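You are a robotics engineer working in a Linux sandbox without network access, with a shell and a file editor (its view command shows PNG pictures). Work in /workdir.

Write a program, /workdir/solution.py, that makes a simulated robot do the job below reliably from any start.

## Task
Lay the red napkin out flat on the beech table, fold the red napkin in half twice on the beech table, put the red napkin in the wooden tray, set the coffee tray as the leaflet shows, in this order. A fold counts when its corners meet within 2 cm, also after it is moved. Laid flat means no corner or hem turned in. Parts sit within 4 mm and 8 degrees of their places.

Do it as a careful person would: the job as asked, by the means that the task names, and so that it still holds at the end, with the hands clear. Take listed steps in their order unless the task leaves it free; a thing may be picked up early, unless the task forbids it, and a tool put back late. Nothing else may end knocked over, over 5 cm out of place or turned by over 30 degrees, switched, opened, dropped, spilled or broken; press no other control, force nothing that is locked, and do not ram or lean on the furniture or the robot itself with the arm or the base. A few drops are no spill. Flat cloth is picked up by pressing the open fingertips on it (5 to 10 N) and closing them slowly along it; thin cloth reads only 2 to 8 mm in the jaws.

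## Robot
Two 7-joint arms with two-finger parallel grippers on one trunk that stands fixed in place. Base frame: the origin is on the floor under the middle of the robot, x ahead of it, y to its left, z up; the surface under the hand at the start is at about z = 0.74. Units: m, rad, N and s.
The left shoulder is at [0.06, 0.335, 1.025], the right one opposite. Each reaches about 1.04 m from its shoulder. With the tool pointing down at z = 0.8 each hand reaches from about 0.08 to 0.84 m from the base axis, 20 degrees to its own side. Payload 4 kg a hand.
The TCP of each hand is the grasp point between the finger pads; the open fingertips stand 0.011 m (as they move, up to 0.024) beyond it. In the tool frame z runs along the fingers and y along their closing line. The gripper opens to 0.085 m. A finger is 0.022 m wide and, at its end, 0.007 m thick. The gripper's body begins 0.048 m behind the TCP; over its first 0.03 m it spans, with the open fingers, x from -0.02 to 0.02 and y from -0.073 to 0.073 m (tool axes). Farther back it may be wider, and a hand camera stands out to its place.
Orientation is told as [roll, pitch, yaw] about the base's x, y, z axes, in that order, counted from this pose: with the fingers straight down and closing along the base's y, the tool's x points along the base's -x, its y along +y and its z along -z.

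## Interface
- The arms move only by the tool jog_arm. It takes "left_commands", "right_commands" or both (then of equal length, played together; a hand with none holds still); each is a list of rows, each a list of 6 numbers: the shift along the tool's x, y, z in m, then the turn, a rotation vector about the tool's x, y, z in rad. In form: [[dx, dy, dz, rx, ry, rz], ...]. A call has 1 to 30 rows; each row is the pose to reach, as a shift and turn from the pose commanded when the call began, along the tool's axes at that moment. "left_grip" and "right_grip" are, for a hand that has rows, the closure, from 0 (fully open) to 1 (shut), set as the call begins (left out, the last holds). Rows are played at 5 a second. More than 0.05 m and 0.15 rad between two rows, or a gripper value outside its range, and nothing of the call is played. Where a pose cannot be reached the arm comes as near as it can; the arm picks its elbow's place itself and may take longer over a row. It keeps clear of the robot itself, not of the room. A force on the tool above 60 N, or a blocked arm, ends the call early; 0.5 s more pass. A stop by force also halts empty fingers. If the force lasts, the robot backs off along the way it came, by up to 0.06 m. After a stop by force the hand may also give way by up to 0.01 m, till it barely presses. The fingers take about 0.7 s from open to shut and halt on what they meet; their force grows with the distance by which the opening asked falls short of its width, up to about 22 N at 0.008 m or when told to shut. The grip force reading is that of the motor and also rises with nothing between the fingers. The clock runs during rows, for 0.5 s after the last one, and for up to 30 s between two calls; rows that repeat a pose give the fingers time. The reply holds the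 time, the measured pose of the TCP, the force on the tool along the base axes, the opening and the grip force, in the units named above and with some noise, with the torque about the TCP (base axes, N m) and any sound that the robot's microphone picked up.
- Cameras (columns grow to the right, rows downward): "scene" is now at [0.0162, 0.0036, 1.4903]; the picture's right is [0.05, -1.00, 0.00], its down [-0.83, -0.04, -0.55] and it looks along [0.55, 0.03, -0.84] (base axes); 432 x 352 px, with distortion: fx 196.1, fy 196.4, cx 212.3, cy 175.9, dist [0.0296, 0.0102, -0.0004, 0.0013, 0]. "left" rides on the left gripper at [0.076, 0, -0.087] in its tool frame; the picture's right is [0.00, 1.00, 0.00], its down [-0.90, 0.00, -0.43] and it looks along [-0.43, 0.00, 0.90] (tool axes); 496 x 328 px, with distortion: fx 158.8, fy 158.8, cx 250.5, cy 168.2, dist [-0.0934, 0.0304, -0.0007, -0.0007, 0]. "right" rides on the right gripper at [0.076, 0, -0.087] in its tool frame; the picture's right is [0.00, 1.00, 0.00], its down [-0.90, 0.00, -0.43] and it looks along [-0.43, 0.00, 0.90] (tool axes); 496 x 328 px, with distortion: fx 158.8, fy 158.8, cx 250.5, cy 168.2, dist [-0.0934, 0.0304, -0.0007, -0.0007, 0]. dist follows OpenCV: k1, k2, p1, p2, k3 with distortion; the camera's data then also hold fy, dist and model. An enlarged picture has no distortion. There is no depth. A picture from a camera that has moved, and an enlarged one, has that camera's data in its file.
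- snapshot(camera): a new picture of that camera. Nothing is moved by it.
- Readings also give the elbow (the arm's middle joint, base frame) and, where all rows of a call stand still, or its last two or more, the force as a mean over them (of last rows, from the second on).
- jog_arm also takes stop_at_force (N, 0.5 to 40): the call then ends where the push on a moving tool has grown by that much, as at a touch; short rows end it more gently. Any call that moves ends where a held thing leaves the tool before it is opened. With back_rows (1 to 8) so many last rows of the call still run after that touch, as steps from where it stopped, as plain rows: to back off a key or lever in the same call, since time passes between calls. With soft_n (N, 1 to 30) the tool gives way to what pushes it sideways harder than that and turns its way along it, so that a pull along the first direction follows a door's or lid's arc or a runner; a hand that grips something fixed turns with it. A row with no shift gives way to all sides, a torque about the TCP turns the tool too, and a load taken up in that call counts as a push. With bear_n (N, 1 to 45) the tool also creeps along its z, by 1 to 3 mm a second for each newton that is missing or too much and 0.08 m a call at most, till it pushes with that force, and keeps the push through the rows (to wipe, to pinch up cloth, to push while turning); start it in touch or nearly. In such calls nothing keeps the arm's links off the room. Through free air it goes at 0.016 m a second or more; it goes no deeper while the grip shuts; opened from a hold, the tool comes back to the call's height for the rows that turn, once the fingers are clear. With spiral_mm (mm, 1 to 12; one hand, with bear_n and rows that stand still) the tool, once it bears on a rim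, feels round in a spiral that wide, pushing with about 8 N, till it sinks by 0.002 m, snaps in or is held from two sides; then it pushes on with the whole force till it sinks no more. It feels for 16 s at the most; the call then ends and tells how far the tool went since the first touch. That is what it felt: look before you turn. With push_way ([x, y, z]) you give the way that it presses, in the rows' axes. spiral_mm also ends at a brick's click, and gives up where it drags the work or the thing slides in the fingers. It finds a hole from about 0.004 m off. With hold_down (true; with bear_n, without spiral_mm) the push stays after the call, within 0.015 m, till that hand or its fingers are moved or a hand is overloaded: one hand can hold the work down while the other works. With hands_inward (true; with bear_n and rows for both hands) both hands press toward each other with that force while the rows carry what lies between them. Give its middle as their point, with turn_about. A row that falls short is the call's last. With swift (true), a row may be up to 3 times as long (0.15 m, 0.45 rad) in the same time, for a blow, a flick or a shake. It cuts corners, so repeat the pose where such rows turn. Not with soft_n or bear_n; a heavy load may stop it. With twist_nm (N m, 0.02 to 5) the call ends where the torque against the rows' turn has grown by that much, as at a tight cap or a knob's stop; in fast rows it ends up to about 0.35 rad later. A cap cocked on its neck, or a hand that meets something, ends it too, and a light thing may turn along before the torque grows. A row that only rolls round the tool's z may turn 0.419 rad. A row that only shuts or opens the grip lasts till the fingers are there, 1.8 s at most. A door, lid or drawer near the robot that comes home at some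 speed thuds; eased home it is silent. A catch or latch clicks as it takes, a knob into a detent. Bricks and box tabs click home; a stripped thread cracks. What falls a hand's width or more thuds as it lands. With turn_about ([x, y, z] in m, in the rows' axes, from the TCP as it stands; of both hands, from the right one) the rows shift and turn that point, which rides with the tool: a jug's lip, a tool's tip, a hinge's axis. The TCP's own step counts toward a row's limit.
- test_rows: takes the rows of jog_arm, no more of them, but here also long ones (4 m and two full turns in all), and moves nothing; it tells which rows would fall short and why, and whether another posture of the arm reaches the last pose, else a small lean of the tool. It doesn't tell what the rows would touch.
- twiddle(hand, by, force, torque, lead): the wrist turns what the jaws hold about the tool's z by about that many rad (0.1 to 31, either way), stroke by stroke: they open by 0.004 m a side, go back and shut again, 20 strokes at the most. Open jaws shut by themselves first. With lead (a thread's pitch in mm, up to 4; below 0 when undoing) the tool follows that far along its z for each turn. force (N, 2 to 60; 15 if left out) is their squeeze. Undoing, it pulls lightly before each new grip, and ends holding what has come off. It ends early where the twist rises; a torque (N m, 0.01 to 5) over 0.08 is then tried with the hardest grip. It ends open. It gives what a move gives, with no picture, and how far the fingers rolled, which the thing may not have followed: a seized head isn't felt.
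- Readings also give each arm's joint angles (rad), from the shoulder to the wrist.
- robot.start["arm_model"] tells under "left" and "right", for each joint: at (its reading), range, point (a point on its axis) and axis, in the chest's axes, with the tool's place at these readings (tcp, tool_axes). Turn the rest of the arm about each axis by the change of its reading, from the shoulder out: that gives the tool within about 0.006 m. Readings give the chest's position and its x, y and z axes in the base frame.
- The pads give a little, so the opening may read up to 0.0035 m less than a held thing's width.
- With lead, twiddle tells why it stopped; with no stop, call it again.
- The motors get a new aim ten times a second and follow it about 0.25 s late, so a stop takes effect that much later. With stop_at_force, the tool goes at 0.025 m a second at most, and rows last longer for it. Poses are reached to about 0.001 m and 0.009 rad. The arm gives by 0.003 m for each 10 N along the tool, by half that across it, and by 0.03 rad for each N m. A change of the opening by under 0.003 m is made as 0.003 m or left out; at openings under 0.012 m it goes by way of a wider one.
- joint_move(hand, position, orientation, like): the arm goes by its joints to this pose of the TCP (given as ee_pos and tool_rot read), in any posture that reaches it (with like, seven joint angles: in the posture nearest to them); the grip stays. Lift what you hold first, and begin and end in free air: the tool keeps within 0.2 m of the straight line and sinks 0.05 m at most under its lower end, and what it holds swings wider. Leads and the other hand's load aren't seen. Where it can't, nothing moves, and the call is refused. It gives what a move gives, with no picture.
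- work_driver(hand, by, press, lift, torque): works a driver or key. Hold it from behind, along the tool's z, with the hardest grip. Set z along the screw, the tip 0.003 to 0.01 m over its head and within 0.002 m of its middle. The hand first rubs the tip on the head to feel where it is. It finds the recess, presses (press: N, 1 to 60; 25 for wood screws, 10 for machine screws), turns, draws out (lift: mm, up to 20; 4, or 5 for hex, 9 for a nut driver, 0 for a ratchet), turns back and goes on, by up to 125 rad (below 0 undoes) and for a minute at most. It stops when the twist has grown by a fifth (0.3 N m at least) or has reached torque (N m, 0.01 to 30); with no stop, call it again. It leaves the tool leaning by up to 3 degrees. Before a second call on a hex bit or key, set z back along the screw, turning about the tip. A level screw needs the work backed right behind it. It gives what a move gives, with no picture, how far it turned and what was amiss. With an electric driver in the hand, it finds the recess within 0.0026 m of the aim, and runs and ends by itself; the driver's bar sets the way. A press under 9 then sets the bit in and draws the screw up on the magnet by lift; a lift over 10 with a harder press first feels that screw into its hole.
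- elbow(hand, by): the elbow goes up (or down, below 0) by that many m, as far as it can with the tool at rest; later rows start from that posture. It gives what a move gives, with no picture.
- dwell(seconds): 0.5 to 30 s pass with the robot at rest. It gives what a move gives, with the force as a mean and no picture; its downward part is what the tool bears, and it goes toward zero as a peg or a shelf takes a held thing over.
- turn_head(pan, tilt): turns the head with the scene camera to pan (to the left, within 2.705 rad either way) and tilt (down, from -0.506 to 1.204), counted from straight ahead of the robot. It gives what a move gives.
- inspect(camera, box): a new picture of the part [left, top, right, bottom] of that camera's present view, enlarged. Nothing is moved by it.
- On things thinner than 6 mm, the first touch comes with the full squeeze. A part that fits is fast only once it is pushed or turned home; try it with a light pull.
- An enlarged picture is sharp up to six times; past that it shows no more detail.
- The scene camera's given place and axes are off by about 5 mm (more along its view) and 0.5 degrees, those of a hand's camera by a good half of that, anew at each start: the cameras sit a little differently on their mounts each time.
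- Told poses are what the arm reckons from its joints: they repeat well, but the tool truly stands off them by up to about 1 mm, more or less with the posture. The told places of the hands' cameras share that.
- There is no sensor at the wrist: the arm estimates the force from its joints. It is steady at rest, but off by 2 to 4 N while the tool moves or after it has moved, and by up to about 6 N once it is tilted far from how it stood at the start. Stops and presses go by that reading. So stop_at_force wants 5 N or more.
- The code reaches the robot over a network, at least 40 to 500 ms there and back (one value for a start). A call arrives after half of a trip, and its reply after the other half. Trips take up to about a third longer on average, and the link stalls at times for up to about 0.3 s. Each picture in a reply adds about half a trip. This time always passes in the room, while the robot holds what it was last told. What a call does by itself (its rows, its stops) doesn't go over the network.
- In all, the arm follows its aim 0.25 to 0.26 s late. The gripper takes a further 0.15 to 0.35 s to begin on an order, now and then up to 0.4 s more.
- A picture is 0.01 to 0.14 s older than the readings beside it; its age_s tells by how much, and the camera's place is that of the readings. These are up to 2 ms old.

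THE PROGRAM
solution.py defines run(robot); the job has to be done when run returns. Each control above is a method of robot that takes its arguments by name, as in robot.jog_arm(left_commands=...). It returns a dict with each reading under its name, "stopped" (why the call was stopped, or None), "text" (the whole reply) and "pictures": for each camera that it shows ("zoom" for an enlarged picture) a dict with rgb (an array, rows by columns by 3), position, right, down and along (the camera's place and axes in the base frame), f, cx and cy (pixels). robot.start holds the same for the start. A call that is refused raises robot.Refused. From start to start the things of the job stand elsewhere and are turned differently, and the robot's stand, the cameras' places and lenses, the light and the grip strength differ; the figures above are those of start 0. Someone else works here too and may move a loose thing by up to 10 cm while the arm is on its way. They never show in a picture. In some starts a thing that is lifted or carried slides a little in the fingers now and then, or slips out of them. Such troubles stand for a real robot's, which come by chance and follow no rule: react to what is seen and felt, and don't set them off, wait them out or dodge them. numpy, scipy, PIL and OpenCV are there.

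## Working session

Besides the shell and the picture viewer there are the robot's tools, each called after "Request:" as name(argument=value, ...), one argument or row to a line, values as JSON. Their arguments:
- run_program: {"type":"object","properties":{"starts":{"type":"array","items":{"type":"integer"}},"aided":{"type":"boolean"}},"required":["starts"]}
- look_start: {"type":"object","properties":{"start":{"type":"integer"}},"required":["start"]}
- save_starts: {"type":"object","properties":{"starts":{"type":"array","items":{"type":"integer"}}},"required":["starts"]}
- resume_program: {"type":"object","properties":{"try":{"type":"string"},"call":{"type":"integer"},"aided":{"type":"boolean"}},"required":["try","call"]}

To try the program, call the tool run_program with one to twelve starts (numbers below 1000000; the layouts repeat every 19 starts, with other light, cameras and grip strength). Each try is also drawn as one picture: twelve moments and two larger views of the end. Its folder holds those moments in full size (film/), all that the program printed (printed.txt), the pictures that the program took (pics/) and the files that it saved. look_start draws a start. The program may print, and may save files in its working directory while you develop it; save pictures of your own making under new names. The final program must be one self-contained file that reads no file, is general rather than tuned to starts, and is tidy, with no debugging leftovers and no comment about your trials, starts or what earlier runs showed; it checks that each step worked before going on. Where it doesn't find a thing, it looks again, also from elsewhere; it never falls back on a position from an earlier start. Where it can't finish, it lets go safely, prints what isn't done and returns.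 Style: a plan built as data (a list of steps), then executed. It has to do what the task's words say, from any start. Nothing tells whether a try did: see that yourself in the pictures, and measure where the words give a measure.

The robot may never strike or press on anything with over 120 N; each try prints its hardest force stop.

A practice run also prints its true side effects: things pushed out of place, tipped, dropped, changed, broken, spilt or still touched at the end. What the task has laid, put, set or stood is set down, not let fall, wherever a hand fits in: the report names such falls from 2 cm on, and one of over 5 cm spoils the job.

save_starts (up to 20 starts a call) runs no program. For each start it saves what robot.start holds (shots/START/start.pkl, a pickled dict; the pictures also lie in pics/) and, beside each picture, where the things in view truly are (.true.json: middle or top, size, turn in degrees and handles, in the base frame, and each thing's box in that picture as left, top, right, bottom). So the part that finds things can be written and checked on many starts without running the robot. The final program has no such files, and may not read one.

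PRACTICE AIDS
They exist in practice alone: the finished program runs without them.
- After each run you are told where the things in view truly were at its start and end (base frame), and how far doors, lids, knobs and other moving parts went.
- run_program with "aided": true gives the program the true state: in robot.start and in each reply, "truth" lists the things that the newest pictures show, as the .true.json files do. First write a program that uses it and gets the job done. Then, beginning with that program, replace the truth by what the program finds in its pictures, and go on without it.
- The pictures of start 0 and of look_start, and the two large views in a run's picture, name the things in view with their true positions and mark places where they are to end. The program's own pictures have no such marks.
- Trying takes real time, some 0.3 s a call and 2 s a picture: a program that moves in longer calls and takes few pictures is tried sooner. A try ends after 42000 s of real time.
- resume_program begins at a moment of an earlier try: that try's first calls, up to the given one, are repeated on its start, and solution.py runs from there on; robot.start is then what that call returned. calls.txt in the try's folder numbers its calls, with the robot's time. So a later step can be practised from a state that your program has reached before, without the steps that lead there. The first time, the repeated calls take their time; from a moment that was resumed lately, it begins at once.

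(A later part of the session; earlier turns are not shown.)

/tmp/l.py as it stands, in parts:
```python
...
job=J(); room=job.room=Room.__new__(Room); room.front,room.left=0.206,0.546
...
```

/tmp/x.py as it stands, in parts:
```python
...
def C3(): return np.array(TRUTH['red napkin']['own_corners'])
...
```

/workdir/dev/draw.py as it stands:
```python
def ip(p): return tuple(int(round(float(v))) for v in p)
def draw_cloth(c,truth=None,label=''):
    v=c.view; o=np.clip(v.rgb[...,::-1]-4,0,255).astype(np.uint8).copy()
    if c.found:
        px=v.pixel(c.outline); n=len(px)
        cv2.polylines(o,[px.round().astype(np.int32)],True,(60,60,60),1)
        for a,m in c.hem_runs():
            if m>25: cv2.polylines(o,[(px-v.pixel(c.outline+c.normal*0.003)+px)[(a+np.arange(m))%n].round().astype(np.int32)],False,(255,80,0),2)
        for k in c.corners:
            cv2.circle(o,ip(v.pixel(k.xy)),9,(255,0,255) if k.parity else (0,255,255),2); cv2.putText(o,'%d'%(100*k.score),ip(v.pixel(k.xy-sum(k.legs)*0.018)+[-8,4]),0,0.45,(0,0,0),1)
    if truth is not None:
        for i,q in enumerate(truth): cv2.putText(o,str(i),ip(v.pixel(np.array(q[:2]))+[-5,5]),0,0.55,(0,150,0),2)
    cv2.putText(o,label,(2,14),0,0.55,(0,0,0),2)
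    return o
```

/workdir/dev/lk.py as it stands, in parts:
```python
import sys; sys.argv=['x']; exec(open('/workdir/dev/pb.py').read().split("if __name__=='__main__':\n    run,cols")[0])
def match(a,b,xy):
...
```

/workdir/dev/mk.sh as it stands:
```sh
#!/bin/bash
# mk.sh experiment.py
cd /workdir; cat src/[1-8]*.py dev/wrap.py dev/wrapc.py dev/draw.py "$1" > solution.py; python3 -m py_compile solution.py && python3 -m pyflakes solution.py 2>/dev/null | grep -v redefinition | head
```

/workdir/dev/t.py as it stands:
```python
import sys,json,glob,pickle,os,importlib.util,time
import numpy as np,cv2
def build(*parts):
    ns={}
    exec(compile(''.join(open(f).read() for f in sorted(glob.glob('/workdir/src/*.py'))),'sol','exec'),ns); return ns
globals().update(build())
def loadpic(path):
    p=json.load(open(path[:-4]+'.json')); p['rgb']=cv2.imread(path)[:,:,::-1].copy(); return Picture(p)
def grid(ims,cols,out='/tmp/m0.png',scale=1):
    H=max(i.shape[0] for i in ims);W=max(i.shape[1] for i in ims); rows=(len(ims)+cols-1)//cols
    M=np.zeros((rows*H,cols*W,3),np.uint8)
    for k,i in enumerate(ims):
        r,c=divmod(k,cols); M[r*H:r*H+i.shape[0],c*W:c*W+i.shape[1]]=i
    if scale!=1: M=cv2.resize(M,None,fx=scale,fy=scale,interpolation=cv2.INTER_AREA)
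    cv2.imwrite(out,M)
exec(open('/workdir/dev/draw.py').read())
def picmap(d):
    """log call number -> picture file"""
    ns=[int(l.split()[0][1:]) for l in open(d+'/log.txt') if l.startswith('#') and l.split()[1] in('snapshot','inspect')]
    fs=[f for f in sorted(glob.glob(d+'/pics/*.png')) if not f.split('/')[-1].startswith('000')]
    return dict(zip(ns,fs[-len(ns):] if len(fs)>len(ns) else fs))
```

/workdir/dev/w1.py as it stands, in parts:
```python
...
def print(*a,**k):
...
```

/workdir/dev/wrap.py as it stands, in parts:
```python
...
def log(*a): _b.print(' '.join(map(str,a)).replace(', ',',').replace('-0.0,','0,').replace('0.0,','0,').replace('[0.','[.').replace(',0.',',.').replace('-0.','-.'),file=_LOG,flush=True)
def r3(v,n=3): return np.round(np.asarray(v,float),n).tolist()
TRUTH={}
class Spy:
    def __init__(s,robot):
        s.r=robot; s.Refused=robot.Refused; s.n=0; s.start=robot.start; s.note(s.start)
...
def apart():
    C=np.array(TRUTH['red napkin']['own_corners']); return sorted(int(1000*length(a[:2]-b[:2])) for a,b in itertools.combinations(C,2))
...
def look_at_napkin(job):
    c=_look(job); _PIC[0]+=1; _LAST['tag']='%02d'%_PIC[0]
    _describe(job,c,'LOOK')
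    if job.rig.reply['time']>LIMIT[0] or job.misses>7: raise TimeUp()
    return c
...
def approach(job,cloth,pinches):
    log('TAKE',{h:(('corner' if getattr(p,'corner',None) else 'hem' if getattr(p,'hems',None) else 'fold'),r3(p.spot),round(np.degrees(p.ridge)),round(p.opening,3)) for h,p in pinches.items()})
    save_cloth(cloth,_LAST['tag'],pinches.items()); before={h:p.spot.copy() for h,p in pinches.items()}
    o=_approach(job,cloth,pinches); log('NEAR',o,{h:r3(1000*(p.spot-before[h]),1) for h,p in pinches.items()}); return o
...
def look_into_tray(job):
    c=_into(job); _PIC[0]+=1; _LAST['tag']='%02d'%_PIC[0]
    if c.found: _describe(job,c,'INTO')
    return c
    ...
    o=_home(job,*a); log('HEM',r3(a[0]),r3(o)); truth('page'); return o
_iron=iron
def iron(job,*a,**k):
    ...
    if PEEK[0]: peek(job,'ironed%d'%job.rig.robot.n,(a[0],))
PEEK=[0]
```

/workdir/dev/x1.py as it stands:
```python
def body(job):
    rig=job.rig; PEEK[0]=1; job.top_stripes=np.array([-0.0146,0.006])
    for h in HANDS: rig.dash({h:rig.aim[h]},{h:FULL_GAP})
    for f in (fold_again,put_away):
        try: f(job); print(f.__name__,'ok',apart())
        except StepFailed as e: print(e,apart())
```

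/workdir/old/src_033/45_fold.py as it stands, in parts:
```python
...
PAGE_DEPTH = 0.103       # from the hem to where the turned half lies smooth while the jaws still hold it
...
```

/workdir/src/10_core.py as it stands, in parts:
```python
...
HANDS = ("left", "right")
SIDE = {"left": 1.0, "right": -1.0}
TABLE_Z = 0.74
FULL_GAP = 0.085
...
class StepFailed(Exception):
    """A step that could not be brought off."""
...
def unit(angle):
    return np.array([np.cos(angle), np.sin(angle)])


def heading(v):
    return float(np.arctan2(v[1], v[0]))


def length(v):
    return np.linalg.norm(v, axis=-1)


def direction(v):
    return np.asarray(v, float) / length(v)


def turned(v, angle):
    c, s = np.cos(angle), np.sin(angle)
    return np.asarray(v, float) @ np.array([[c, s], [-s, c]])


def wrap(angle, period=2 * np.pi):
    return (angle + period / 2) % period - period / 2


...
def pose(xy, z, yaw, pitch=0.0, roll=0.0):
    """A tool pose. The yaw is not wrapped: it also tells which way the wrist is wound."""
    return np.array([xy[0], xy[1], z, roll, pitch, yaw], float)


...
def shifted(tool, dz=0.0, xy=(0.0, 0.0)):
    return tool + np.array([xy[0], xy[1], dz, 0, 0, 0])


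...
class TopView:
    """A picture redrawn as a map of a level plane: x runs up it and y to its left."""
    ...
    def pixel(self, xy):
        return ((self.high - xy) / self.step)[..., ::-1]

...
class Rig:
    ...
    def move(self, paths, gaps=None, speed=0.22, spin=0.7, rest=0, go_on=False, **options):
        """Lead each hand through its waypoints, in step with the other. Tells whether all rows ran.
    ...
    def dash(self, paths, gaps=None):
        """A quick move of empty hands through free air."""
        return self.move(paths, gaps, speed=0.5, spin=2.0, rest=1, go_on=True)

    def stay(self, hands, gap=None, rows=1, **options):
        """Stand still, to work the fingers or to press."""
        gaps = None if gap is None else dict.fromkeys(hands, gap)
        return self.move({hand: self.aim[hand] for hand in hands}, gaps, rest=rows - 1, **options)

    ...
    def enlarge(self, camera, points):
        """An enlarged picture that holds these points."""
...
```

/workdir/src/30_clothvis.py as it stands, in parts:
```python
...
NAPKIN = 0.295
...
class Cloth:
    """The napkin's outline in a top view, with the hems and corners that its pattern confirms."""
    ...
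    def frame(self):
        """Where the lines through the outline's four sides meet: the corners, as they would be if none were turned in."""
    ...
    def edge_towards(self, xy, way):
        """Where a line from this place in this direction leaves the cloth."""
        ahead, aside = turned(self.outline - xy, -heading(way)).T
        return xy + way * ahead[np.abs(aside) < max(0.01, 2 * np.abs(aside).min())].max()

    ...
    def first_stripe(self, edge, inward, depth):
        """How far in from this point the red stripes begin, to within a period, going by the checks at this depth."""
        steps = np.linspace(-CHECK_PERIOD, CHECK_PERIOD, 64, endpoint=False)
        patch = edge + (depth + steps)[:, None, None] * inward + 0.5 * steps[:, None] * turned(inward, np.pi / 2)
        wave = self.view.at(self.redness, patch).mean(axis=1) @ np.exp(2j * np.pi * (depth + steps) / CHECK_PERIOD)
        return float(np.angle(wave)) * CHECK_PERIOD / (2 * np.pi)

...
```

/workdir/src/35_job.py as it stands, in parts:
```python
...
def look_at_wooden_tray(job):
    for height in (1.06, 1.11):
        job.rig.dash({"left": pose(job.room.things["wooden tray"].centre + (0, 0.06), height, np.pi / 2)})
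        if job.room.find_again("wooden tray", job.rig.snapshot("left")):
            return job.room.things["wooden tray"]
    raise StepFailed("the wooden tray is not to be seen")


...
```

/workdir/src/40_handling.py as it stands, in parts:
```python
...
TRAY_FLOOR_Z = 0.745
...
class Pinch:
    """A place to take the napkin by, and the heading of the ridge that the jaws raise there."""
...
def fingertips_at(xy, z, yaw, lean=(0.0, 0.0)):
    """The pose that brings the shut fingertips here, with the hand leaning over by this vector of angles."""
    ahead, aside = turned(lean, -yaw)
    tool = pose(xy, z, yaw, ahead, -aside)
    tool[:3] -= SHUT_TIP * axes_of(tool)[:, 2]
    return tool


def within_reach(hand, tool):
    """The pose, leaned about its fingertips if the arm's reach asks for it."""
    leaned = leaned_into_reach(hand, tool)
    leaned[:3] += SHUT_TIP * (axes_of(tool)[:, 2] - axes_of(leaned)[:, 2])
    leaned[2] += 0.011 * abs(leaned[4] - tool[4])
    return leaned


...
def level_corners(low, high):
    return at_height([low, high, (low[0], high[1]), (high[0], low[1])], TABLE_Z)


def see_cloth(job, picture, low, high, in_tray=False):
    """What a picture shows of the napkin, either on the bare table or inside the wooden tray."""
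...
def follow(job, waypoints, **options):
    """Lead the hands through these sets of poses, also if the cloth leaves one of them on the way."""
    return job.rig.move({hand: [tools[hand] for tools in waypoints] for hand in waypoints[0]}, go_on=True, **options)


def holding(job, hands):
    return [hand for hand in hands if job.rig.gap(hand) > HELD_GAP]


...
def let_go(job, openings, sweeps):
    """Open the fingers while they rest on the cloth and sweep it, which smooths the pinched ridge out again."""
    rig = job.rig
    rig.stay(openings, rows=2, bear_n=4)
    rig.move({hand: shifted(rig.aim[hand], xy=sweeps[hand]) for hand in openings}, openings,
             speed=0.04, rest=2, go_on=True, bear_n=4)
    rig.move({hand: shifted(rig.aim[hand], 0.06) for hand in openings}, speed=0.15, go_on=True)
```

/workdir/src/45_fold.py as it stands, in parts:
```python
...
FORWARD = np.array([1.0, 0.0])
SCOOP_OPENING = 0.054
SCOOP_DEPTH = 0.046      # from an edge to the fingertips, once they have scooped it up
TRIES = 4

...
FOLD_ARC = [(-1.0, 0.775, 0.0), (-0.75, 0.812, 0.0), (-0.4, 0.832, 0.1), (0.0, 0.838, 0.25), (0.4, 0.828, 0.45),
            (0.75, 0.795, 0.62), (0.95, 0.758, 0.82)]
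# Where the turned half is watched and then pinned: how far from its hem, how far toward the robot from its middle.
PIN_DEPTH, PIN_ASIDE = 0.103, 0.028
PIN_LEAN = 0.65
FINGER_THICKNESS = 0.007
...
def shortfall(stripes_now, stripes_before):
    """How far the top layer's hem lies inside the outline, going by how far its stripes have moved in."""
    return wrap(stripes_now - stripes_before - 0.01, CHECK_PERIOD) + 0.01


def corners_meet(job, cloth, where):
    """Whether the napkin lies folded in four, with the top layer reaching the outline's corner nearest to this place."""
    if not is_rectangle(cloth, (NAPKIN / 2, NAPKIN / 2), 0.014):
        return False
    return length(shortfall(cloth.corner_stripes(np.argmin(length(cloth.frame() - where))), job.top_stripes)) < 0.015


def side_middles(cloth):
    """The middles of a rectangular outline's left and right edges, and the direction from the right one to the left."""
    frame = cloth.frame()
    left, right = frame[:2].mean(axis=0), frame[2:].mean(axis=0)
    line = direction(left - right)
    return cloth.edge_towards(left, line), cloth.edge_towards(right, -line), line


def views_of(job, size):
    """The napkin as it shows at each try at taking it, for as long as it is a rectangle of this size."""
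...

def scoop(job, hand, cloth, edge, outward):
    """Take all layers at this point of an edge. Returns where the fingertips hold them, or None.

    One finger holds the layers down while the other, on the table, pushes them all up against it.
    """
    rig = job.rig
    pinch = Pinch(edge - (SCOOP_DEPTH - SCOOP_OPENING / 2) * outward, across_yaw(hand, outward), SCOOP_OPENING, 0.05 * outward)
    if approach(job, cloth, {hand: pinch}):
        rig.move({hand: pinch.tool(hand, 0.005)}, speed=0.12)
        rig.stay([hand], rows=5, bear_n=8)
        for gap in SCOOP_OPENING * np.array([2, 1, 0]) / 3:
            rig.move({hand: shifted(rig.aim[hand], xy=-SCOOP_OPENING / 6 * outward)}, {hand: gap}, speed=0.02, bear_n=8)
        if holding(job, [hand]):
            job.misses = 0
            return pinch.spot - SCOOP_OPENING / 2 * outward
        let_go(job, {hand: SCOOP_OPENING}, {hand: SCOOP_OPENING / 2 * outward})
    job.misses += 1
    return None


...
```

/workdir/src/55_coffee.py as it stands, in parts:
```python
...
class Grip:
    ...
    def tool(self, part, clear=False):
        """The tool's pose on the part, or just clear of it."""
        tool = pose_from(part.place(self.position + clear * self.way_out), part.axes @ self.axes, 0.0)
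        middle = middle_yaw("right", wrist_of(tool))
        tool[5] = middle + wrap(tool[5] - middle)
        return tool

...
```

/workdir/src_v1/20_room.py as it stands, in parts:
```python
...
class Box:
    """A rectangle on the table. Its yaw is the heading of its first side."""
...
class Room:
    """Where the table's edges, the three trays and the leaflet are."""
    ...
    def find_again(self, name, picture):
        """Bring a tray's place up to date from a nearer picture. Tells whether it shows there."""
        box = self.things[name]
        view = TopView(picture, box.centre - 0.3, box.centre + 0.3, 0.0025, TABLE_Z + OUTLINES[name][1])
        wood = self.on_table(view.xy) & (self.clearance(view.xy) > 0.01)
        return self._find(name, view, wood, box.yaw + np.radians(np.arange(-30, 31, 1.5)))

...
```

View /tmp/m0.png

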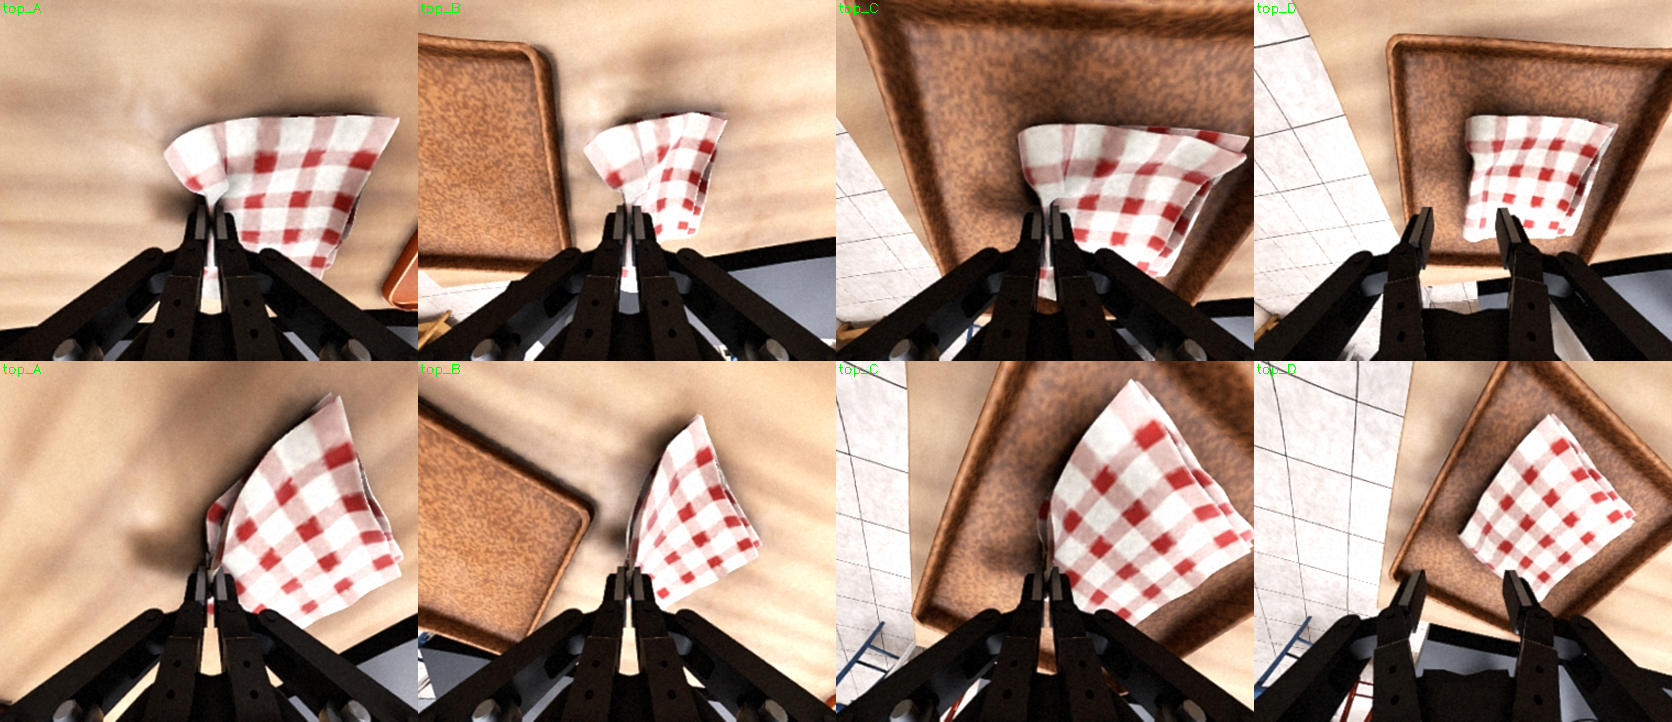

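```bash
cd /workdir; cat dev/pg.py; for r in 034 035 036; do grep -n -E "inspect|SHORT" runs/${r}_start33/log.txt | head -7 | tr '\n' ' '; echo; ls runs/${r}_start33/pics | grep png | tr '\n' ' '; echo; done
```

```text
import sys; exec(open('/workdir/dev/t.py').read())
# pg.py cols scale run:start:call:x:y ...
cols,sc=int(sys.argv[1]),float(sys.argv[2]); ims=[]
for a in sys.argv[3:]:
    run,s,c,x,y=a.split(':'); P=loadpic(picmap(f'/workdir/runs/{run}_start{s}')[int(c)]); m=np.array([float(x),float(y)])
    v=TopView(P,m-(0.11,0.14),m+(0.11,0.14),0.001/sc); o=np.clip(v.rgb[...,::-1]-4,0,255).astype(np.uint8).copy(); cv2.putText(o,a,(2,12),0,0.45,(0,0,0),1); ims.append(o)
grid(ims,cols)
7:#6 inspect scene 23:#17 inspect left 24:SHORT 18.7 26:#19 inspect left 27:SHORT 1.3 44:#33 inspect scene 47:SHORT [8.9,.1] 
106_zoom.png 107_scene.png 113_zoom.png 115_right.png 125_left.png 126_zoom.png 128_zoom.png 136_right.png 144_zoom.png 146_left.png 148_zoom.png 151_left.png 164_left.png 165_zoom.png 
7:#6 inspect scene 23:#17 inspect left 24:SHORT 22.6 26:#19 inspect left 27:SHORT 4.1 45:#33 inspect scene 48:SHORT [2.6,5.8] 
107_zoom.png 108_scene.png 114_zoom.png 116_right.png 126_left.png 127_zoom.png 129_zoom.png 138_right.png 141_right.png 145_zoom.png 147_left.png 149_zoom.png 151_left.png 165_left.png 166_zoom.png 
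7:#6 inspect scene 23:#17 inspect left 24:SHORT 15.5 26:#19 inspect left 27:SHORT -1.3 50:#36 inspect scene 53:SHORT [8.6,9.4] 
107_zoom.png 108_scene.png 114_zoom.png 116_right.png 126_left.png 127_zoom.png 129_zoom.png 137_right.png 140_right.png 141_right.png 145_right.png 148_zoom.png 150_left.png 153_zoom.png 155_left.png 169_left.png 170_zoom.png 171_left.png 174_left.png 176_left.png 177_zoom.png 
```

```bash
cd /workdir; cat dev/t.py | head -60; cat > /tmp/a.py <<'E'
exec(open('/workdir/dev/t.py').read())
ims=[]
for r,ns in (('034',(126,128,144)),('035',(127,129,145)),('036',(127,129,148))):
    for n in ns:
        P=loadpic(f'/workdir/runs/{r}_start33/pics/{n}_zoom.png'); m=np.array([0.36,-0.07])
        v=TopView(P,m-(0.11,0.13),m+(0.11,0.13),0.0005); o=np.clip(v.rgb[...,::-1]-4,0,255).astype(np.uint8).copy(); cv2.putText(o,r+' %d'%n,(2,12),0,0.45,(0,0,0),1); ims.append(o)
grid(ims,3)
E
python3 /tmp/a.py
```

```text
import sys,json,glob,pickle,os,importlib.util,time
import numpy as np,cv2
def build(*parts):
    ns={}
    exec(compile(''.join(open(f).read() for f in sorted(glob.glob('/workdir/src/*.py'))),'sol','exec'),ns); return ns
globals().update(build())
def loadpic(path):
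    p=json.load(open(path[:-4]+'.json')); p['rgb']=cv2.imread(path)[:,:,::-1].copy(); return Picture(p)
def grid(ims,cols,out='/tmp/m0.png',scale=1):
    H=max(i.shape[0] for i in ims);W=max(i.shape[1] for i in ims); rows=(len(ims)+cols-1)//cols
    M=np.zeros((rows*H,cols*W,3),np.uint8)
    for k,i in enumerate(ims):
        r,c=divmod(k,cols); M[r*H:r*H+i.shape[0],c*W:c*W+i.shape[1]]=i
    if scale!=1: M=cv2.resize(M,None,fx=scale,fy=scale,interpolation=cv2.INTER_AREA)
    cv2.imwrite(out,M)
exec(open('/workdir/dev/draw.py').read())
def picmap(d):
    """log call number -> picture file"""
    ns=[int(l.split()[0][1:]) for l in open(d+'/log.txt') if l.startswith('#') and l.split()[1] in('snapshot','inspect')]
    fs=[f for f in sorted(glob.glob(d+'/pics/*.png')) if not f.split('/')[-1].startswith('000')]
    return dict(zip(ns,fs[-len(ns):] if len(fs)>len(ns) else fs))
```

View /tmp/m0.png

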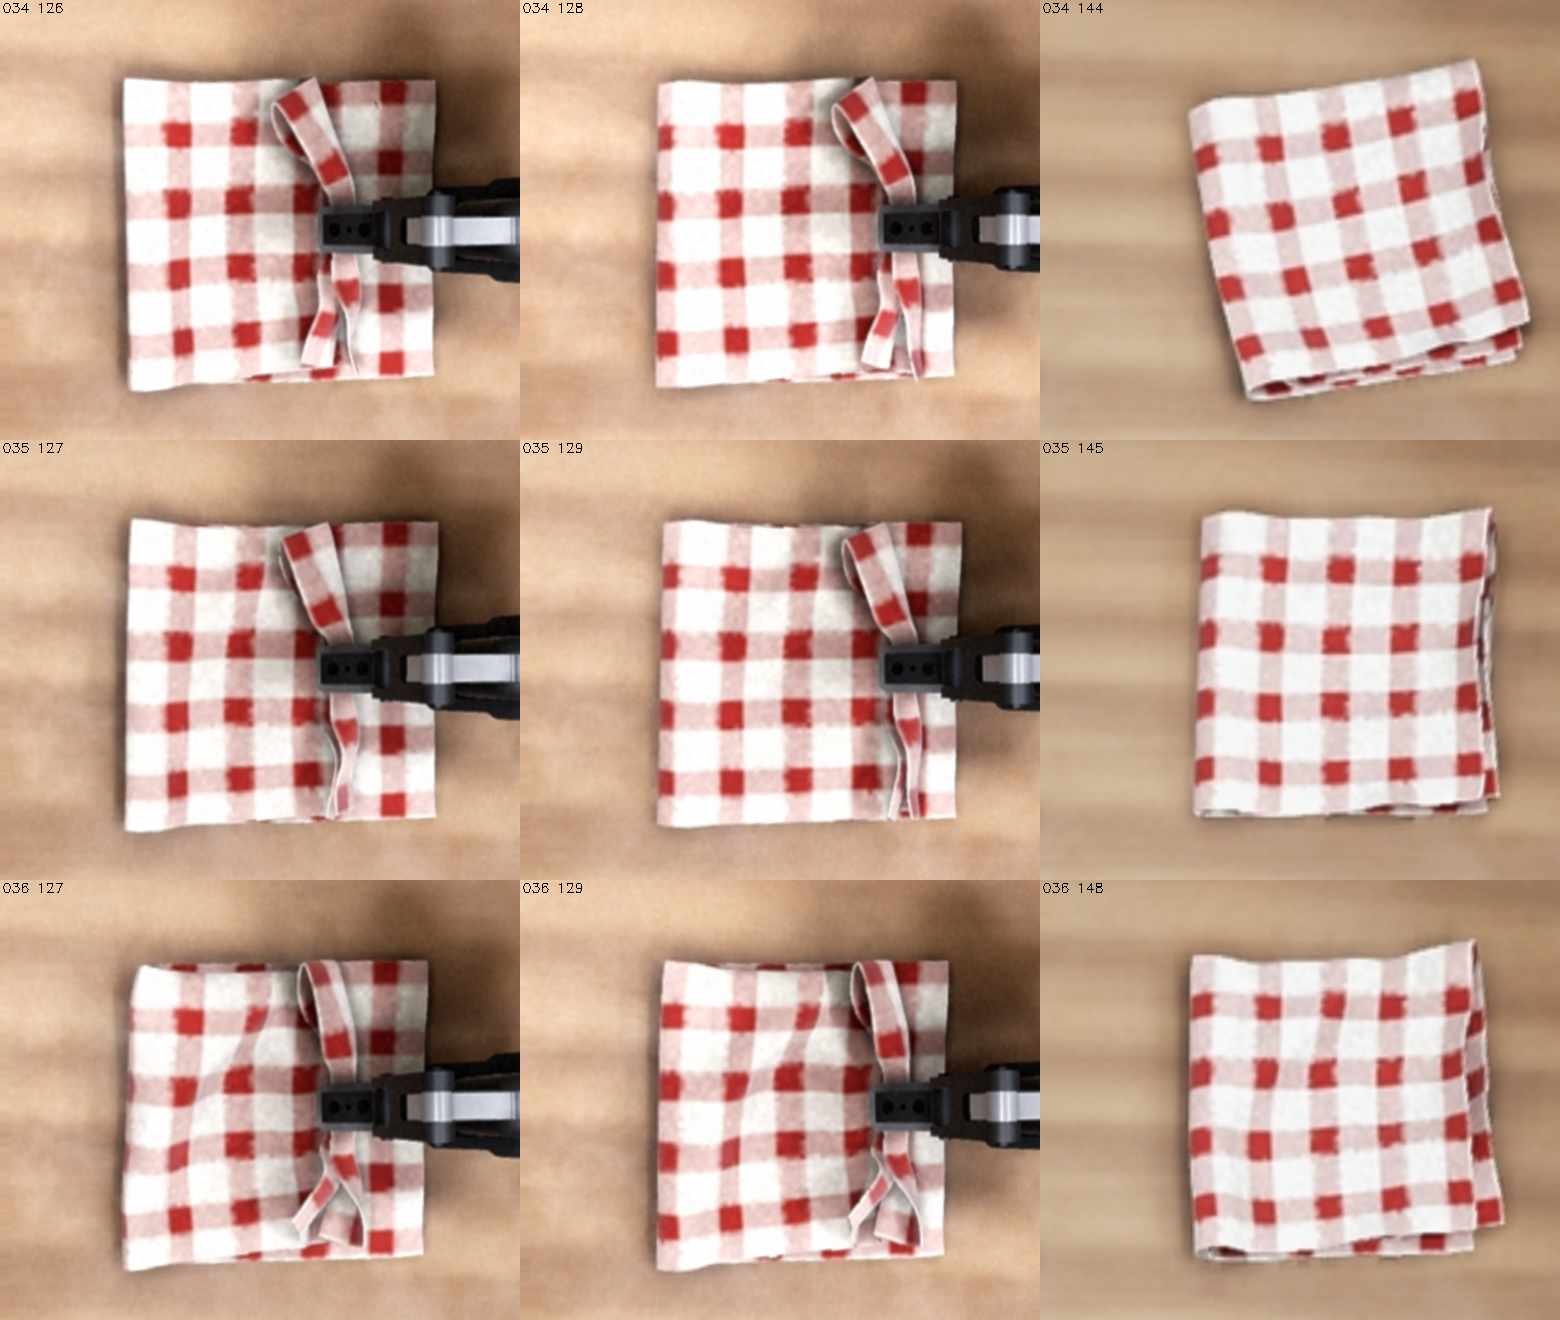

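```bash
cd /workdir; python3 - <<'E'
p='src/45_fold.py'; s=open(p).read()
a=s.index('def scoop(')
new='''def scoop(job, hand, cloth, edge, outward, depth):
    """Take all layers at this point of an edge. Returns where the fingertips hold them, or None.

    One finger holds the layers down, this far in, while the other, on the table, pushes them all up against it.
    """
    rig, opening = job.rig, depth + 0.008
    pinch = Pinch(edge - (depth - opening / 2) * outward, across_yaw(hand, outward), opening, 0.05 * outward)
    if approach(job, cloth, {hand: pinch}):
        rig.move({hand: pinch.tool(hand, 0.005)}, speed=0.12)
        rig.stay([hand], rows=5, bear_n=8)
        for gap in opening * np.array([2, 1, 0]) / 3:
            rig.move({hand: shifted(rig.aim[hand], xy=-opening / 6 * outward)}, {hand: gap}, speed=0.02, bear_n=8)
        if holding(job, [hand]):
            job.misses = 0
            return pinch.spot - opening / 2 * outward
        let_go(job, {hand: opening}, {hand: opening / 2 * outward})
    job.misses += 1
    return None


def across_yaw(hand, line):
    """The yaw at which a hand's jaws close along this line, which runs about sideways."""
    return SIDE[hand] * np.pi + wrap(heading(line) + np.pi / 2, np.pi)


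def lead(job, hand, tools, **options):
    follow(job, [{hand: within_reach(hand, tool)} for tool in tools], **options)


def draw_page_home(job, hem, way, first_stripe):
    """Watch the turned half's stripes from above, and draw it on till its hem will come to lie on the hem below.

    Returns the middle of the hem below.
    """
    rig, forward = job.rig, turned(way, np.pi / 2)
    rig.dash({"left": pose(hem - 0.165 * way, 1.03, heading(-way))}, {"left": FULL_GAP})
    low, high = hem - (0.13, 0.06), hem + (0.13, 0.2)
    for look in range(2):
        cloth = see_cloth(job, rig.enlarge("left", level_corners(low, high)), low, high)
        if not cloth.found:
            break
        if look == 0:
            ends = [cloth.edge_towards(hem + aside * forward, way) for aside in (-0.064, 0.008, 0.021, 0.034, 0.047, 0.06)]
            hem = hem + way * np.clip(np.percentile((ends - hem) @ way, 25), -0.02, 0.02)
        short = shortfall(cloth.first_stripe(hem - PAGE_ASIDE * forward, -way, PIN_DEPTH), first_stripe) - PAGE_SHORT
        if abs(short) < 0.003:
            break
        rig.move({"right": shifted(rig.aim["right"], xy=np.clip(short, -0.01, 0.02) * way)}, speed=0.05, rest=1, go_on=True)
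    return hem


def fold_again(job):
    """Scoop up the folded strip's left end and turn it over like a page. The other hand pins it while the jaws let go."""
    rig = job.rig
    for cloth in views_of(job, (NAPKIN / 2, NAPKIN)):
        left, right, line = side_middles(cloth)
        way, nearer, radius = -line, turned(line, np.pi / 2), length(left - right) / 2 - PAGE_DEPTH
        tips = scoop(job, "right", cloth, cloth.edge_towards(left + PAGE_ASIDE * nearer, line), line, PAGE_DEPTH)
        if tips is not None:
            break
    lead(job, "right", [fingertips_at(tips + (1 + part) * radius * way, z, across_yaw("right", way), lean * way)
                        for part, z, lean in FOLD_ARC], speed=0.12, rest=1)
    hem = tips + (2 * radius + PAGE_DEPTH) * way - PAGE_ASIDE * nearer
    hem = draw_page_home(job, hem, way, cloth.first_stripe(left + PAGE_ASIDE * nearer, way, PIN_DEPTH))
    pin = fingertips_at(hem - PIN_DEPTH * way + PAGE_ASIDE * nearer, TABLE_Z + 0.002 + FINGER_THICKNESS * np.sin(PIN_LEAN),
                        across_yaw("left", way), PIN_LEAN * line)
    rig.dash({"left": [shifted(pin, 0.16, 0.02 * line), shifted(pin, 0.055)]}, {"left": 0.0})
    lead(job, "left", [shifted(pin, 0.012)], speed=0.1)
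    lead(job, "left", [pin], speed=0.025, rest=1)
    lean = FOLD_ARC[-1][2]
    for gap in (0.025, 0.05):
        rig.move({"right": shifted(rig.aim["right"], 0.0125 * np.sin(lean), -0.0125 * np.cos(lean) * way)}, {"right": gap},
                 speed=0.03, go_on=True)
    lead(job, "right", [shifted(rig.aim["right"], up, on * way) for up, on in ((0.003, 0.04), (0.06, 0.05))], speed=0.08)
    follow(job, [{hand: shifted(rig.aim[hand], 0.07) for hand in HANDS}], speed=0.1)
    if not corners_meet(job, look_at_napkin(job), hem + NAPKIN / 4 * nearer):
        raise StepFailed("the second fold is not true")


def put_away(job):
    """Scoop the folded napkin up by the corner where all its layers join, and tow it over the rim into the wooden tray."""
    rig, tray = job.rig, look_at_wooden_tray(job)
    for cloth in views_of(job, (NAPKIN / 2, NAPKIN / 2)):
        joined, _, loose, _ = cloth.frame()
        outward = direction(joined - loose)
        tips = scoop(job, "left", cloth, cloth.edge_towards(joined, outward), outward, TOW_DEPTH)
        if tips is not None:
            break
    straight = heading(tray.centre - tips)
    way = unit(straight + np.clip(wrap(tray.yaw + np.pi / 4 - straight, np.pi / 2), -0.3, 0.3))
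    end, yaw = tray.centre + (NAPKIN / np.sqrt(8) - TOW_DEPTH + 0.004) * way, across_yaw("left", way)
    path = [fingertips_at(tips + 0.03 * outward, 0.78, across_yaw("left", outward))]
    path += [fingertips_at(end - back * way, z, yaw)
             for back, z in ((0.24, 0.795), (0.1, 0.795), (0.04, 0.777), (0.0, TRAY_FLOOR_Z + 0.011))]
    lead(job, "left", path, speed=0.1, spin=0.5, rest=1)
    for gap in TOW_DEPTH * np.array([1, 2, 3]) / 3:
        rig.move({"left": shifted(rig.aim["left"], xy=TOW_DEPTH / 6 * way)}, {"left": gap}, speed=0.025, go_on=True)
    rig.move({"left": shifted(rig.aim["left"], 0.06)}, speed=0.12, go_on=True)
    if not corners_meet(job, look_into_tray(job), tray.centre - 0.1 * way):
        raise StepFailed("the napkin does not lie folded in the wooden tray")
'''
s=s[:a]+new
s=s.replace('''SCOOP_OPENING = 0.054
SCOOP_DEPTH = 0.046      # from an edge to the fingertips, once they have scooped it up
''','''PAGE_DEPTH = 0.046       # from the hem to the fingertips that hold it for the second fold
PAGE_ASIDE = 0.03        # from that hem's middle toward the loose corners
PAGE_SHORT = 0.003       # the top layer is laid this much short, as the layer under it comes out longer
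TOW_DEPTH = 0.056        # from the folded napkin's corner to the fingertips that tow it
''')
s=s.replace('''# Where the turned half is watched and then pinned: how far from its hem, how far toward the robot from its middle.
PIN_DEPTH, PIN_ASIDE = 0.103, 0.028
''','''PIN_DEPTH = 0.103        # from its hem to where the turned half is watched and then pinned
''')
s=s.replace('(0.75, 0.795, 0.62), (0.95, 0.758, 0.82)]','(0.8, 0.795, 0.62), (1.05, 0.758, 0.82)]')
open(p,'w').write(s)
p='dev/wrap.py'; s=open(p).read()
s=s[:s.index('_iron=iron')]+'PEEK=[0]\n'
open(p,'w').write(s)
p='dev/x1.py'; s=open(p).read()
s=s.replace("print(f.__name__,'ok',apart())","print(f.__name__,'ok',apart(),(1000*(C3()[1:,:2]-C3()[0,:2])).round().tolist())").replace("print(e,apart())","print(e,apart(),(1000*(C3()[1:,:2]-C3()[0,:2])).round().tolist())")
open(p,'w').write(s)
E
cat dev/x0.py dev/x1.py > /tmp/x.py; dev/mk.sh /tmp/x.py
```

```text
(no output)
```

Request:
resume_program(
  try="017_start33",
  call=85,
  aided=true,
)

```text
start 33: the program ran to its end; ended at 213 s after 47 calls; force stops 0; side effects: guest basket was pushed out of place; picture: runs/039_start33/film.png
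truly, at the start (base frame, m): red napkin middle [0.363, -0.114, 0.758], its own corners [[0.373, -0.104, 0.741], [0.487, -0.116, 0.742], [0.338, -0.164, 0.773], [0.219, -0.091, 0.741]], 27% lying open; beech table top [0.6, -0.07, 0.74], turned -90.0 degrees; wooden tray inside top [0.376, 0.291, 0.745], turned -103.0 degrees; copper coffee tray middle [0.303, -0.367, 0.745], turned -84.0 degrees; coffee saucer middle [0.543, -0.323, 0.754], turned -75.0 degrees; small water tumbler middle [0.443, -0.32, 0.78], turned -75.0 degrees; brass sweet dish middle [0.468, -0.398, 0.757], turned -75.0 degrees; lemon cologne bottle middle [0.502, -0.451, 0.784], turned -75.0 degrees; guest cup middle [0.618, -0.442, 0.772], turned -17.0 degrees; domed dish lid middle [0.498, -0.513, 0.767], turned -75.0 degrees; crockery tray middle [0.526, -0.402, 0.744], turned -75.0 degrees; coffee tray leaflet middle [0.737, -0.135, 0.873], turned -81.0 degrees; wooden tray middle [0.376, 0.291, 0.754], turned -103.0 degrees
truly, at the end (base frame, m): red napkin middle [0.382, 0.394, 0.749], its own corners [[0.415, 0.296, 0.747], [0.416, 0.296, 0.75], [0.419, 0.309, 0.75], [0.403, 0.314, 0.757]], 27% lying open; beech table top [0.6, -0.07, 0.74], turned -90.0 degrees; wooden tray inside top [0.375, 0.388, 0.745], turned -103.0 degrees; copper coffee tray middle [0.303, -0.367, 0.745], turned -84.0 degrees; coffee saucer middle [0.543, -0.323, 0.754], turned -75.0 degrees; small water tumbler middle [0.443, -0.32, 0.78], turned -75.0 degrees; brass sweet dish middle [0.468, -0.398, 0.757], turned -75.0 degrees; lemon cologne bottle middle [0.502, -0.451, 0.784], turned -75.0 degrees; guest cup middle [0.618, -0.442, 0.772], turned -17.0 degrees; domed dish lid middle [0.498, -0.513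, 0.767], turned -75.0 degrees; crockery tray middle [0.526, -0.402, 0.744], turned -75.0 degrees; wooden tray middle [0.375, 0.388, 0.754], turned -103.0 degrees
fold_again ok [2, 2, 4, 10, 12, 14] [[0.0, -2.0], [0.0, 2.0], [0.0, 13.0]]
the napkin does not lie folded in the wooden tray [1, 13, 13, 16, 21, 22] [[1.0, 0.0], [4.0, 13.0], [-12.0, 18.0]]
```

```bash
cd /workdir; cat > dev/fv.py <<'E'
import sys; exec(open('/workdir/dev/t.py').read())
# fv.py run_start ... : page views and the looks after them
ims=[]
for a in sys.argv[1:]:
    d='/workdir/runs/'+a; pm=picmap(d); L=open(d+'/log.txt').read().split('\n'); last=None
    for i,l in enumerate(L):
        if l.startswith('#') and 'inspect' in l: last=int(l.split()[0][1:])
        if l.startswith('HEM'):
            m=np.array(eval(l.split()[2]))+(0,0.075); nxt=[int(k.split()[0][1:]) for k in L[i:] if k.startswith('#') and 'inspect scene' in k][:1]
            for n in [last]+nxt:
                v=TopView(loadpic(pm[n]),m-(0.105,0.115),m+(0.105,0.115),0.0006); o=np.clip(v.rgb[...,::-1]-4,0,255).astype(np.uint8).copy(); cv2.putText(o,a+' %d'%n,(2,12),0,0.45,(0,0,0),1); ims.append(o)
        if l.startswith('INTO'): ims.append(cv2.imread(d+'/top_%s.png'%l.split()[1]))
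grid(ims,int(os.environ.get('C',3)))
E
d=$(ls runs | tail -1); grep -E "TRUE|SHORT|HEM|LOOK|INTO" runs/$d/log.txt | cut -c1-200; python3 dev/fv.py $d
```

```text
LOOK 01 call 6 t 150.2 area 0.508 hem 0.97 sides [.15,.294,.148,.294] bulge 0.004 blunt [1,2,2,0] corners [([.428,.147],.94,0),([.281,.148],.87,0),([.285,-.146],.87,1),([.432,-.147],.92,1)]
TRUE 01 0.52 0.751 [[.286,-.15,.741],[.286,-.15,.743],[.283,.146,.742],[.283,.145,.741]] [0,1,295,295,296,296]
SHORT 8.0
SHORT 5.7
HEM [.358,-.147] [.358,-.152]
TRUE page 0.25 0.771 [[.286,-.152,.741],[.286,-.154,.743],[.287,-.117,.771],[.285,-.112,.763]] [2,5,35,37,40,42]
LOOK 02 call 28 t 186.1 area 0.253 hem 0.56 sides [.149,.146,.146,.147] bulge 0.002 blunt [2,3,2,1] corners [([.432,-.151],.91,1)]
TRUE 02 0.25 0.762 [[.286,-.152,.741],[.286,-.154,.743],[.286,-.15,.75],[.286,-.139,.755]] [2,2,4,10,12,14]
SHORT [1.1,8.3]
LOOK 03 call 32 t 189.0 area 0.253 hem 0.56 sides [.149,.146,.147,.147] bulge 0.002 blunt [2,3,2,1] corners [([.432,-.151],.91,1)]
TRUE 03 0.25 0.762 [[.286,-.152,.741],[.286,-.154,.743],[.286,-.15,.75],[.286,-.139,.755]] [2,2,4,10,12,14]
INTO 04 call 47 t 212.9 area 0.267 hem 0.05 sides [.147,.15,.156,.16] bulge 0.011 blunt [10,10,4,3] corners []
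TRUE 04 0.27 0.774 [[.415,.296,.747],[.416,.296,.75],[.419,.309,.75],[.403,.314,.757]] [1,13,13,16,21,22]
SHORT [11.0,16.3]
```

View /tmp/m0.png

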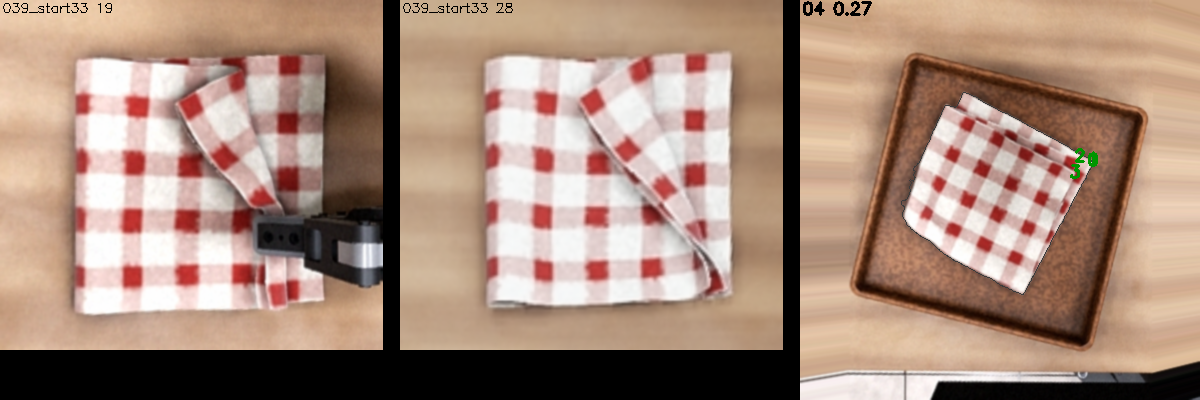

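```bash
cd /workdir; tail -22 runs/039_start33/log.txt | cut -c1-170; grep -E "jog" runs/038_start33/log.txt | cut -c1-170 | head -9
```

```text
TAKE {'left': ('fold',[.409,-.021],136,.064)}
#33 jog_ 9 {'swift': True,'left_grip': 0.25} t 192.3  L [.407,-.02,.863] [.05,0,2.37] F[-2.0,0,1.0] gap 0.0647 q[.7,.6,0,1.6,0,.9,.0]
#34 snapshot left
  like 0.90
NEAR True {'left': [-3.0,-1.0]}
#35 jog_ 5 {} t 193.9  L [.404,-.02,.763] [.05,0,2.37] F[1.0,0,1.0] gap 0.0647 q[.7,.8,0,1.7,0,.7,.0]
#36 jog_ 5 {'bear_n': 8} t 195.5  L [.404,-.021,.759] [.04,0,2.38] F[-1.0,1.0,8.0] gap 0.0653 q[.8,.8,0,1.7,0,.6,.0]
#37 jog_ 3 {'bear_n': 8,'left_grip': 0.5} t 196.7  L [.4,-.027,.763] [.04,0,2.37] F[2.0,3.0,8.0] gap 0.0422 q[.8,.8,0,1.7,0,.7,.0]
#38 jog_ 3 {'bear_n': 8,'left_grip': 0.75} t 197.8  L [.391,-.037,.765] [.05,.01,2.37] F[1.0,1.0,9.0] gap 0.0195 q[.8,.8,0,1.7,-.1,.7,.0]
#39 jog_ 3 {'bear_n': 8,'left_grip': 1.0} t 199.0  L [.384,-.044,.766] [.05,0,2.38] F[2.0,3.0,9.0] gap 0.0043 q[.8,.8,0,1.7,-.1,.7,-.0]
#40 jog_ 30 {} t 205.5  L [.358,.438,.777] [0,0,-2.82] F[1.0,0,2.0] gap 0.0043 q[-.2,.5,.1,2.3,-.2,.3,.3]
#41 jog_ 2 {'left_grip': 0.78} t 206.5  L [.355,.446,.776] [0,0,-2.82] F[0,0,-.0] gap 0.0185 q[-.3,.5,.1,2.3,-.2,.3,.3]
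#42 jog_ 2 {'left_grip': 0.56} t 207.9  L [.353,.455,.777] [0,0,-2.82] F[0,0,2.0] gap 0.0373 q[-.3,.5,.1,2.3,-.2,.3,.3]
#43 jog_ 2 {'left_grip': 0.34} t 209.4  L [.35,.464,.777] [0,0,-2.82] F[0,0,1.0] gap 0.0564 q[-.3,.5,.1,2.3,-.2,.3,.4]
#44 jog_ 3 {} t 210.5  L [.349,.464,.836] [0,0,-2.82] F[2.0,0,.0] gap 0.0564 q[-.2,.4,.3,2.2,-.2,.5,.3]
#45 jog_ 6 {'swift': True} t 212.9  L [.376,.447,1.06] [0,-.01,1.56] F[-2.0,-1.0,.0] gap 0.0564 q[-1.3,.2,-1.1,1.7,.2,1.3,1.7]
#46 snapshot left
#47 inspect left
INTO 04 call 47 t 212.9 area 0.267 hem 0.05 sides [.147,.15,.156,.16] bulge 0.011 blunt [10,10,4,3] corners []
TRUE 04 0.27 0.774 [[.415,.296,.747],[.416,.296,.75],[.419,.309,.75],[.403,.314,.757]] [1,13,13,16,21,22]
SHORT [11.0,16.3]
END 1798737070.240087
#2 jog_ 7 {'swift': True,'left_grip': 0.25} t 196.0  L [.414,-.018,.816] [.05,0,2.36] F[0,0,.0] gap 0.064 q[.8,.7,.2,1.6,-.2,.8,.2]
#3 jog_ 3 {} t 197.2  L [.414,-.018,.761] [.05,0,2.35] F[0,-2.0,1.0] gap 0.064 q[.8,.8,.1,1.7,-.2,.7,.2]
#4 jog_ 5 {'bear_n': 8} t 198.7  L [.414,-.018,.759] [.04,0,2.36] F[1.0,0,8.0] gap 0.0647 q[.8,.8,.1,1.7,-.2,.7,.2]
#5 jog_ 3 {'bear_n': 8,'left_grip': 0.5} t 199.9  L [.41,-.024,.763] [.04,0,2.36] F[4.0,4.0,13.0] gap 0.0429 q[.9,.8,.1,1.7,-.2,.7,.2]
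#6 jog_ 3 {'bear_n': 8,'left_grip': 0.75} t 201.6  L [.401,-.033,.765] [.05,0,2.36] F[2.0,-1.0,8.0] gap 0.0205 q[.9,.8,.1,1.7,-.2,.7,.2]
#7 jog_ 3 {'bear_n': 8,'left_grip': 1.0} t 203.3  L [.393,-.041,.766] [.05,0,2.36] F[1.0,0,9.0] gap 0.004 q[.9,.8,.1,1.7,-.2,.7,.2]
#9 jog_ 16 {} t 207.3  L [.434,.206,.816] [-.01,0,-2.83] F[1.0,-2.0,.0] gap 0.0026 q[.7,.6,.5,2.0,-.4,.7,-.2]
#11 jog_ 15 {} t 211.7  L [.361,.434,.78] [-.01,0,-2.83] F[1.0,0,1.0] gap 0.0033 q[-.1,.6,.3,2.3,-.5,.4,.5]
#13 jog_ 2 {'left_grip': 0.78} t 212.7  L [.358,.442,.78] [-.01,0,-2.83] F[-1.0,-1.0,-1.0] gap 0.0191 q[-.1,.5,.3,2.3,-.5,.4,.5]
```

```bash
cd /workdir; cat > dev/pk.py <<'E'
exec(open('/workdir/dev/t.py').read())
def packets(pattern='*'):
    """all looks at a twice-folded packet: tag, picture, truth corners, tray box or None"""
    out=[]
    for d in sorted(glob.glob('/workdir/runs/'+pattern)):
        if not os.path.exists(d+'/log.txt') or d.split('/')[-1]<'023': continue
        L=open(d+'/log.txt').read().split('\n'); pm=None; prev=None
        for i,l in enumerate(L):
            if l.startswith(('LOOK','INTO')) and L[i+1].startswith('TRUE'):
                w=L[i+1].split(); C=np.array(eval(w[4])); spread=eval(w[5])[-1]
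                if spread>60 or (prev is not None and np.abs(C-prev).max()<0.0015): continue
                prev=C; pm=pm or picmap(d); n=int(l.split()[3])
                if n not in pm: continue
                tray=None
                if l.startswith('INTO'):
                    tray=True
                out.append((d.split('/')[-1].replace('_start',':')+':%d'%n,pm[n],C,tray,spread))
    return out
def packet_cloth(f,C,tray):
    P=loadpic(f)
    if not tray:
        m=C[:,:2].mean(0); v=TopView(P,m-0.2,m+0.2); return Cloth(v,(v.xy[...,0]>m[0]-0.035)&(v.xy[...,0]<m[0]+0.19)&(np.abs(v.xy[...,1]-m[1]*0.3)<0.2))
    room=Room.__new__(Room); room.front,room.left=0.1,0.8; room.things={'wooden tray':Box((0.38,0.38),-np.pi/2,(0.245,0.245))}
    i=sorted(glob.glob(os.path.dirname(f)+'/*.png')).index(f); Q=loadpic(sorted(glob.glob(os.path.dirname(f)+'/*.png'))[i-1])
    room.find_again('wooden tray',Q); t=room.things['wooden tray']
    class J: pass
    j=J(); j.room=room; return see_cloth(j,P,t.centre-0.14,t.centre+0.14,in_tray=True)
if __name__=='__main__':
    ims=[]
    for tag,f,C,tray,spread in packets(sys.argv[1] if len(sys.argv)>1 else '*'):
        c=packet_cloth(f,C,tray)
        if not c.found: print(tag,'not found'); continue
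        o=draw_cloth(c,C.tolist(),'%s %d'%(tag,spread)); p=c.view.pixel(c.middle).astype(int); o=np.pad(o,((130,130),(130,130),(0,0)))[p[1]+10:p[1]+250,p[0]+10:p[0]+250].copy()
        cv2.putText(o,'%s %d'%(tag,spread),(2,12),0,0.45,(0,255,255),1); ims.append(o)
    grid(ims,7)
E
python3 dev/pk.py; cat dev/draw.py
```

```text
034:33:52 not found
035:33:52 not found
036:33:55 not found
def ip(p): return tuple(int(round(float(v))) for v in p)
def draw_cloth(c,truth=None,label=''):
    v=c.view; o=np.clip(v.rgb[...,::-1]-4,0,255).astype(np.uint8).copy()
    if c.found:
        px=v.pixel(c.outline); n=len(px)
        cv2.polylines(o,[px.round().astype(np.int32)],True,(60,60,60),1)
        for a,m in c.hem_runs():
            if m>25: cv2.polylines(o,[(px-v.pixel(c.outline+c.normal*0.003)+px)[(a+np.arange(m))%n].round().astype(np.int32)],False,(255,80,0),2)
        for k in c.corners:
            cv2.circle(o,ip(v.pixel(k.xy)),9,(255,0,255) if k.parity else (0,255,255),2); cv2.putText(o,'%d'%(100*k.score),ip(v.pixel(k.xy-sum(k.legs)*0.018)+[-8,4]),0,0.45,(0,0,0),1)
    if truth is not None:
        for i,q in enumerate(truth): cv2.putText(o,str(i),ip(v.pixel(np.array(q[:2]))+[-5,5]),0,0.55,(0,150,0),2)
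    cv2.putText(o,label,(2,14),0,0.55,(0,0,0),2)
    return o
```

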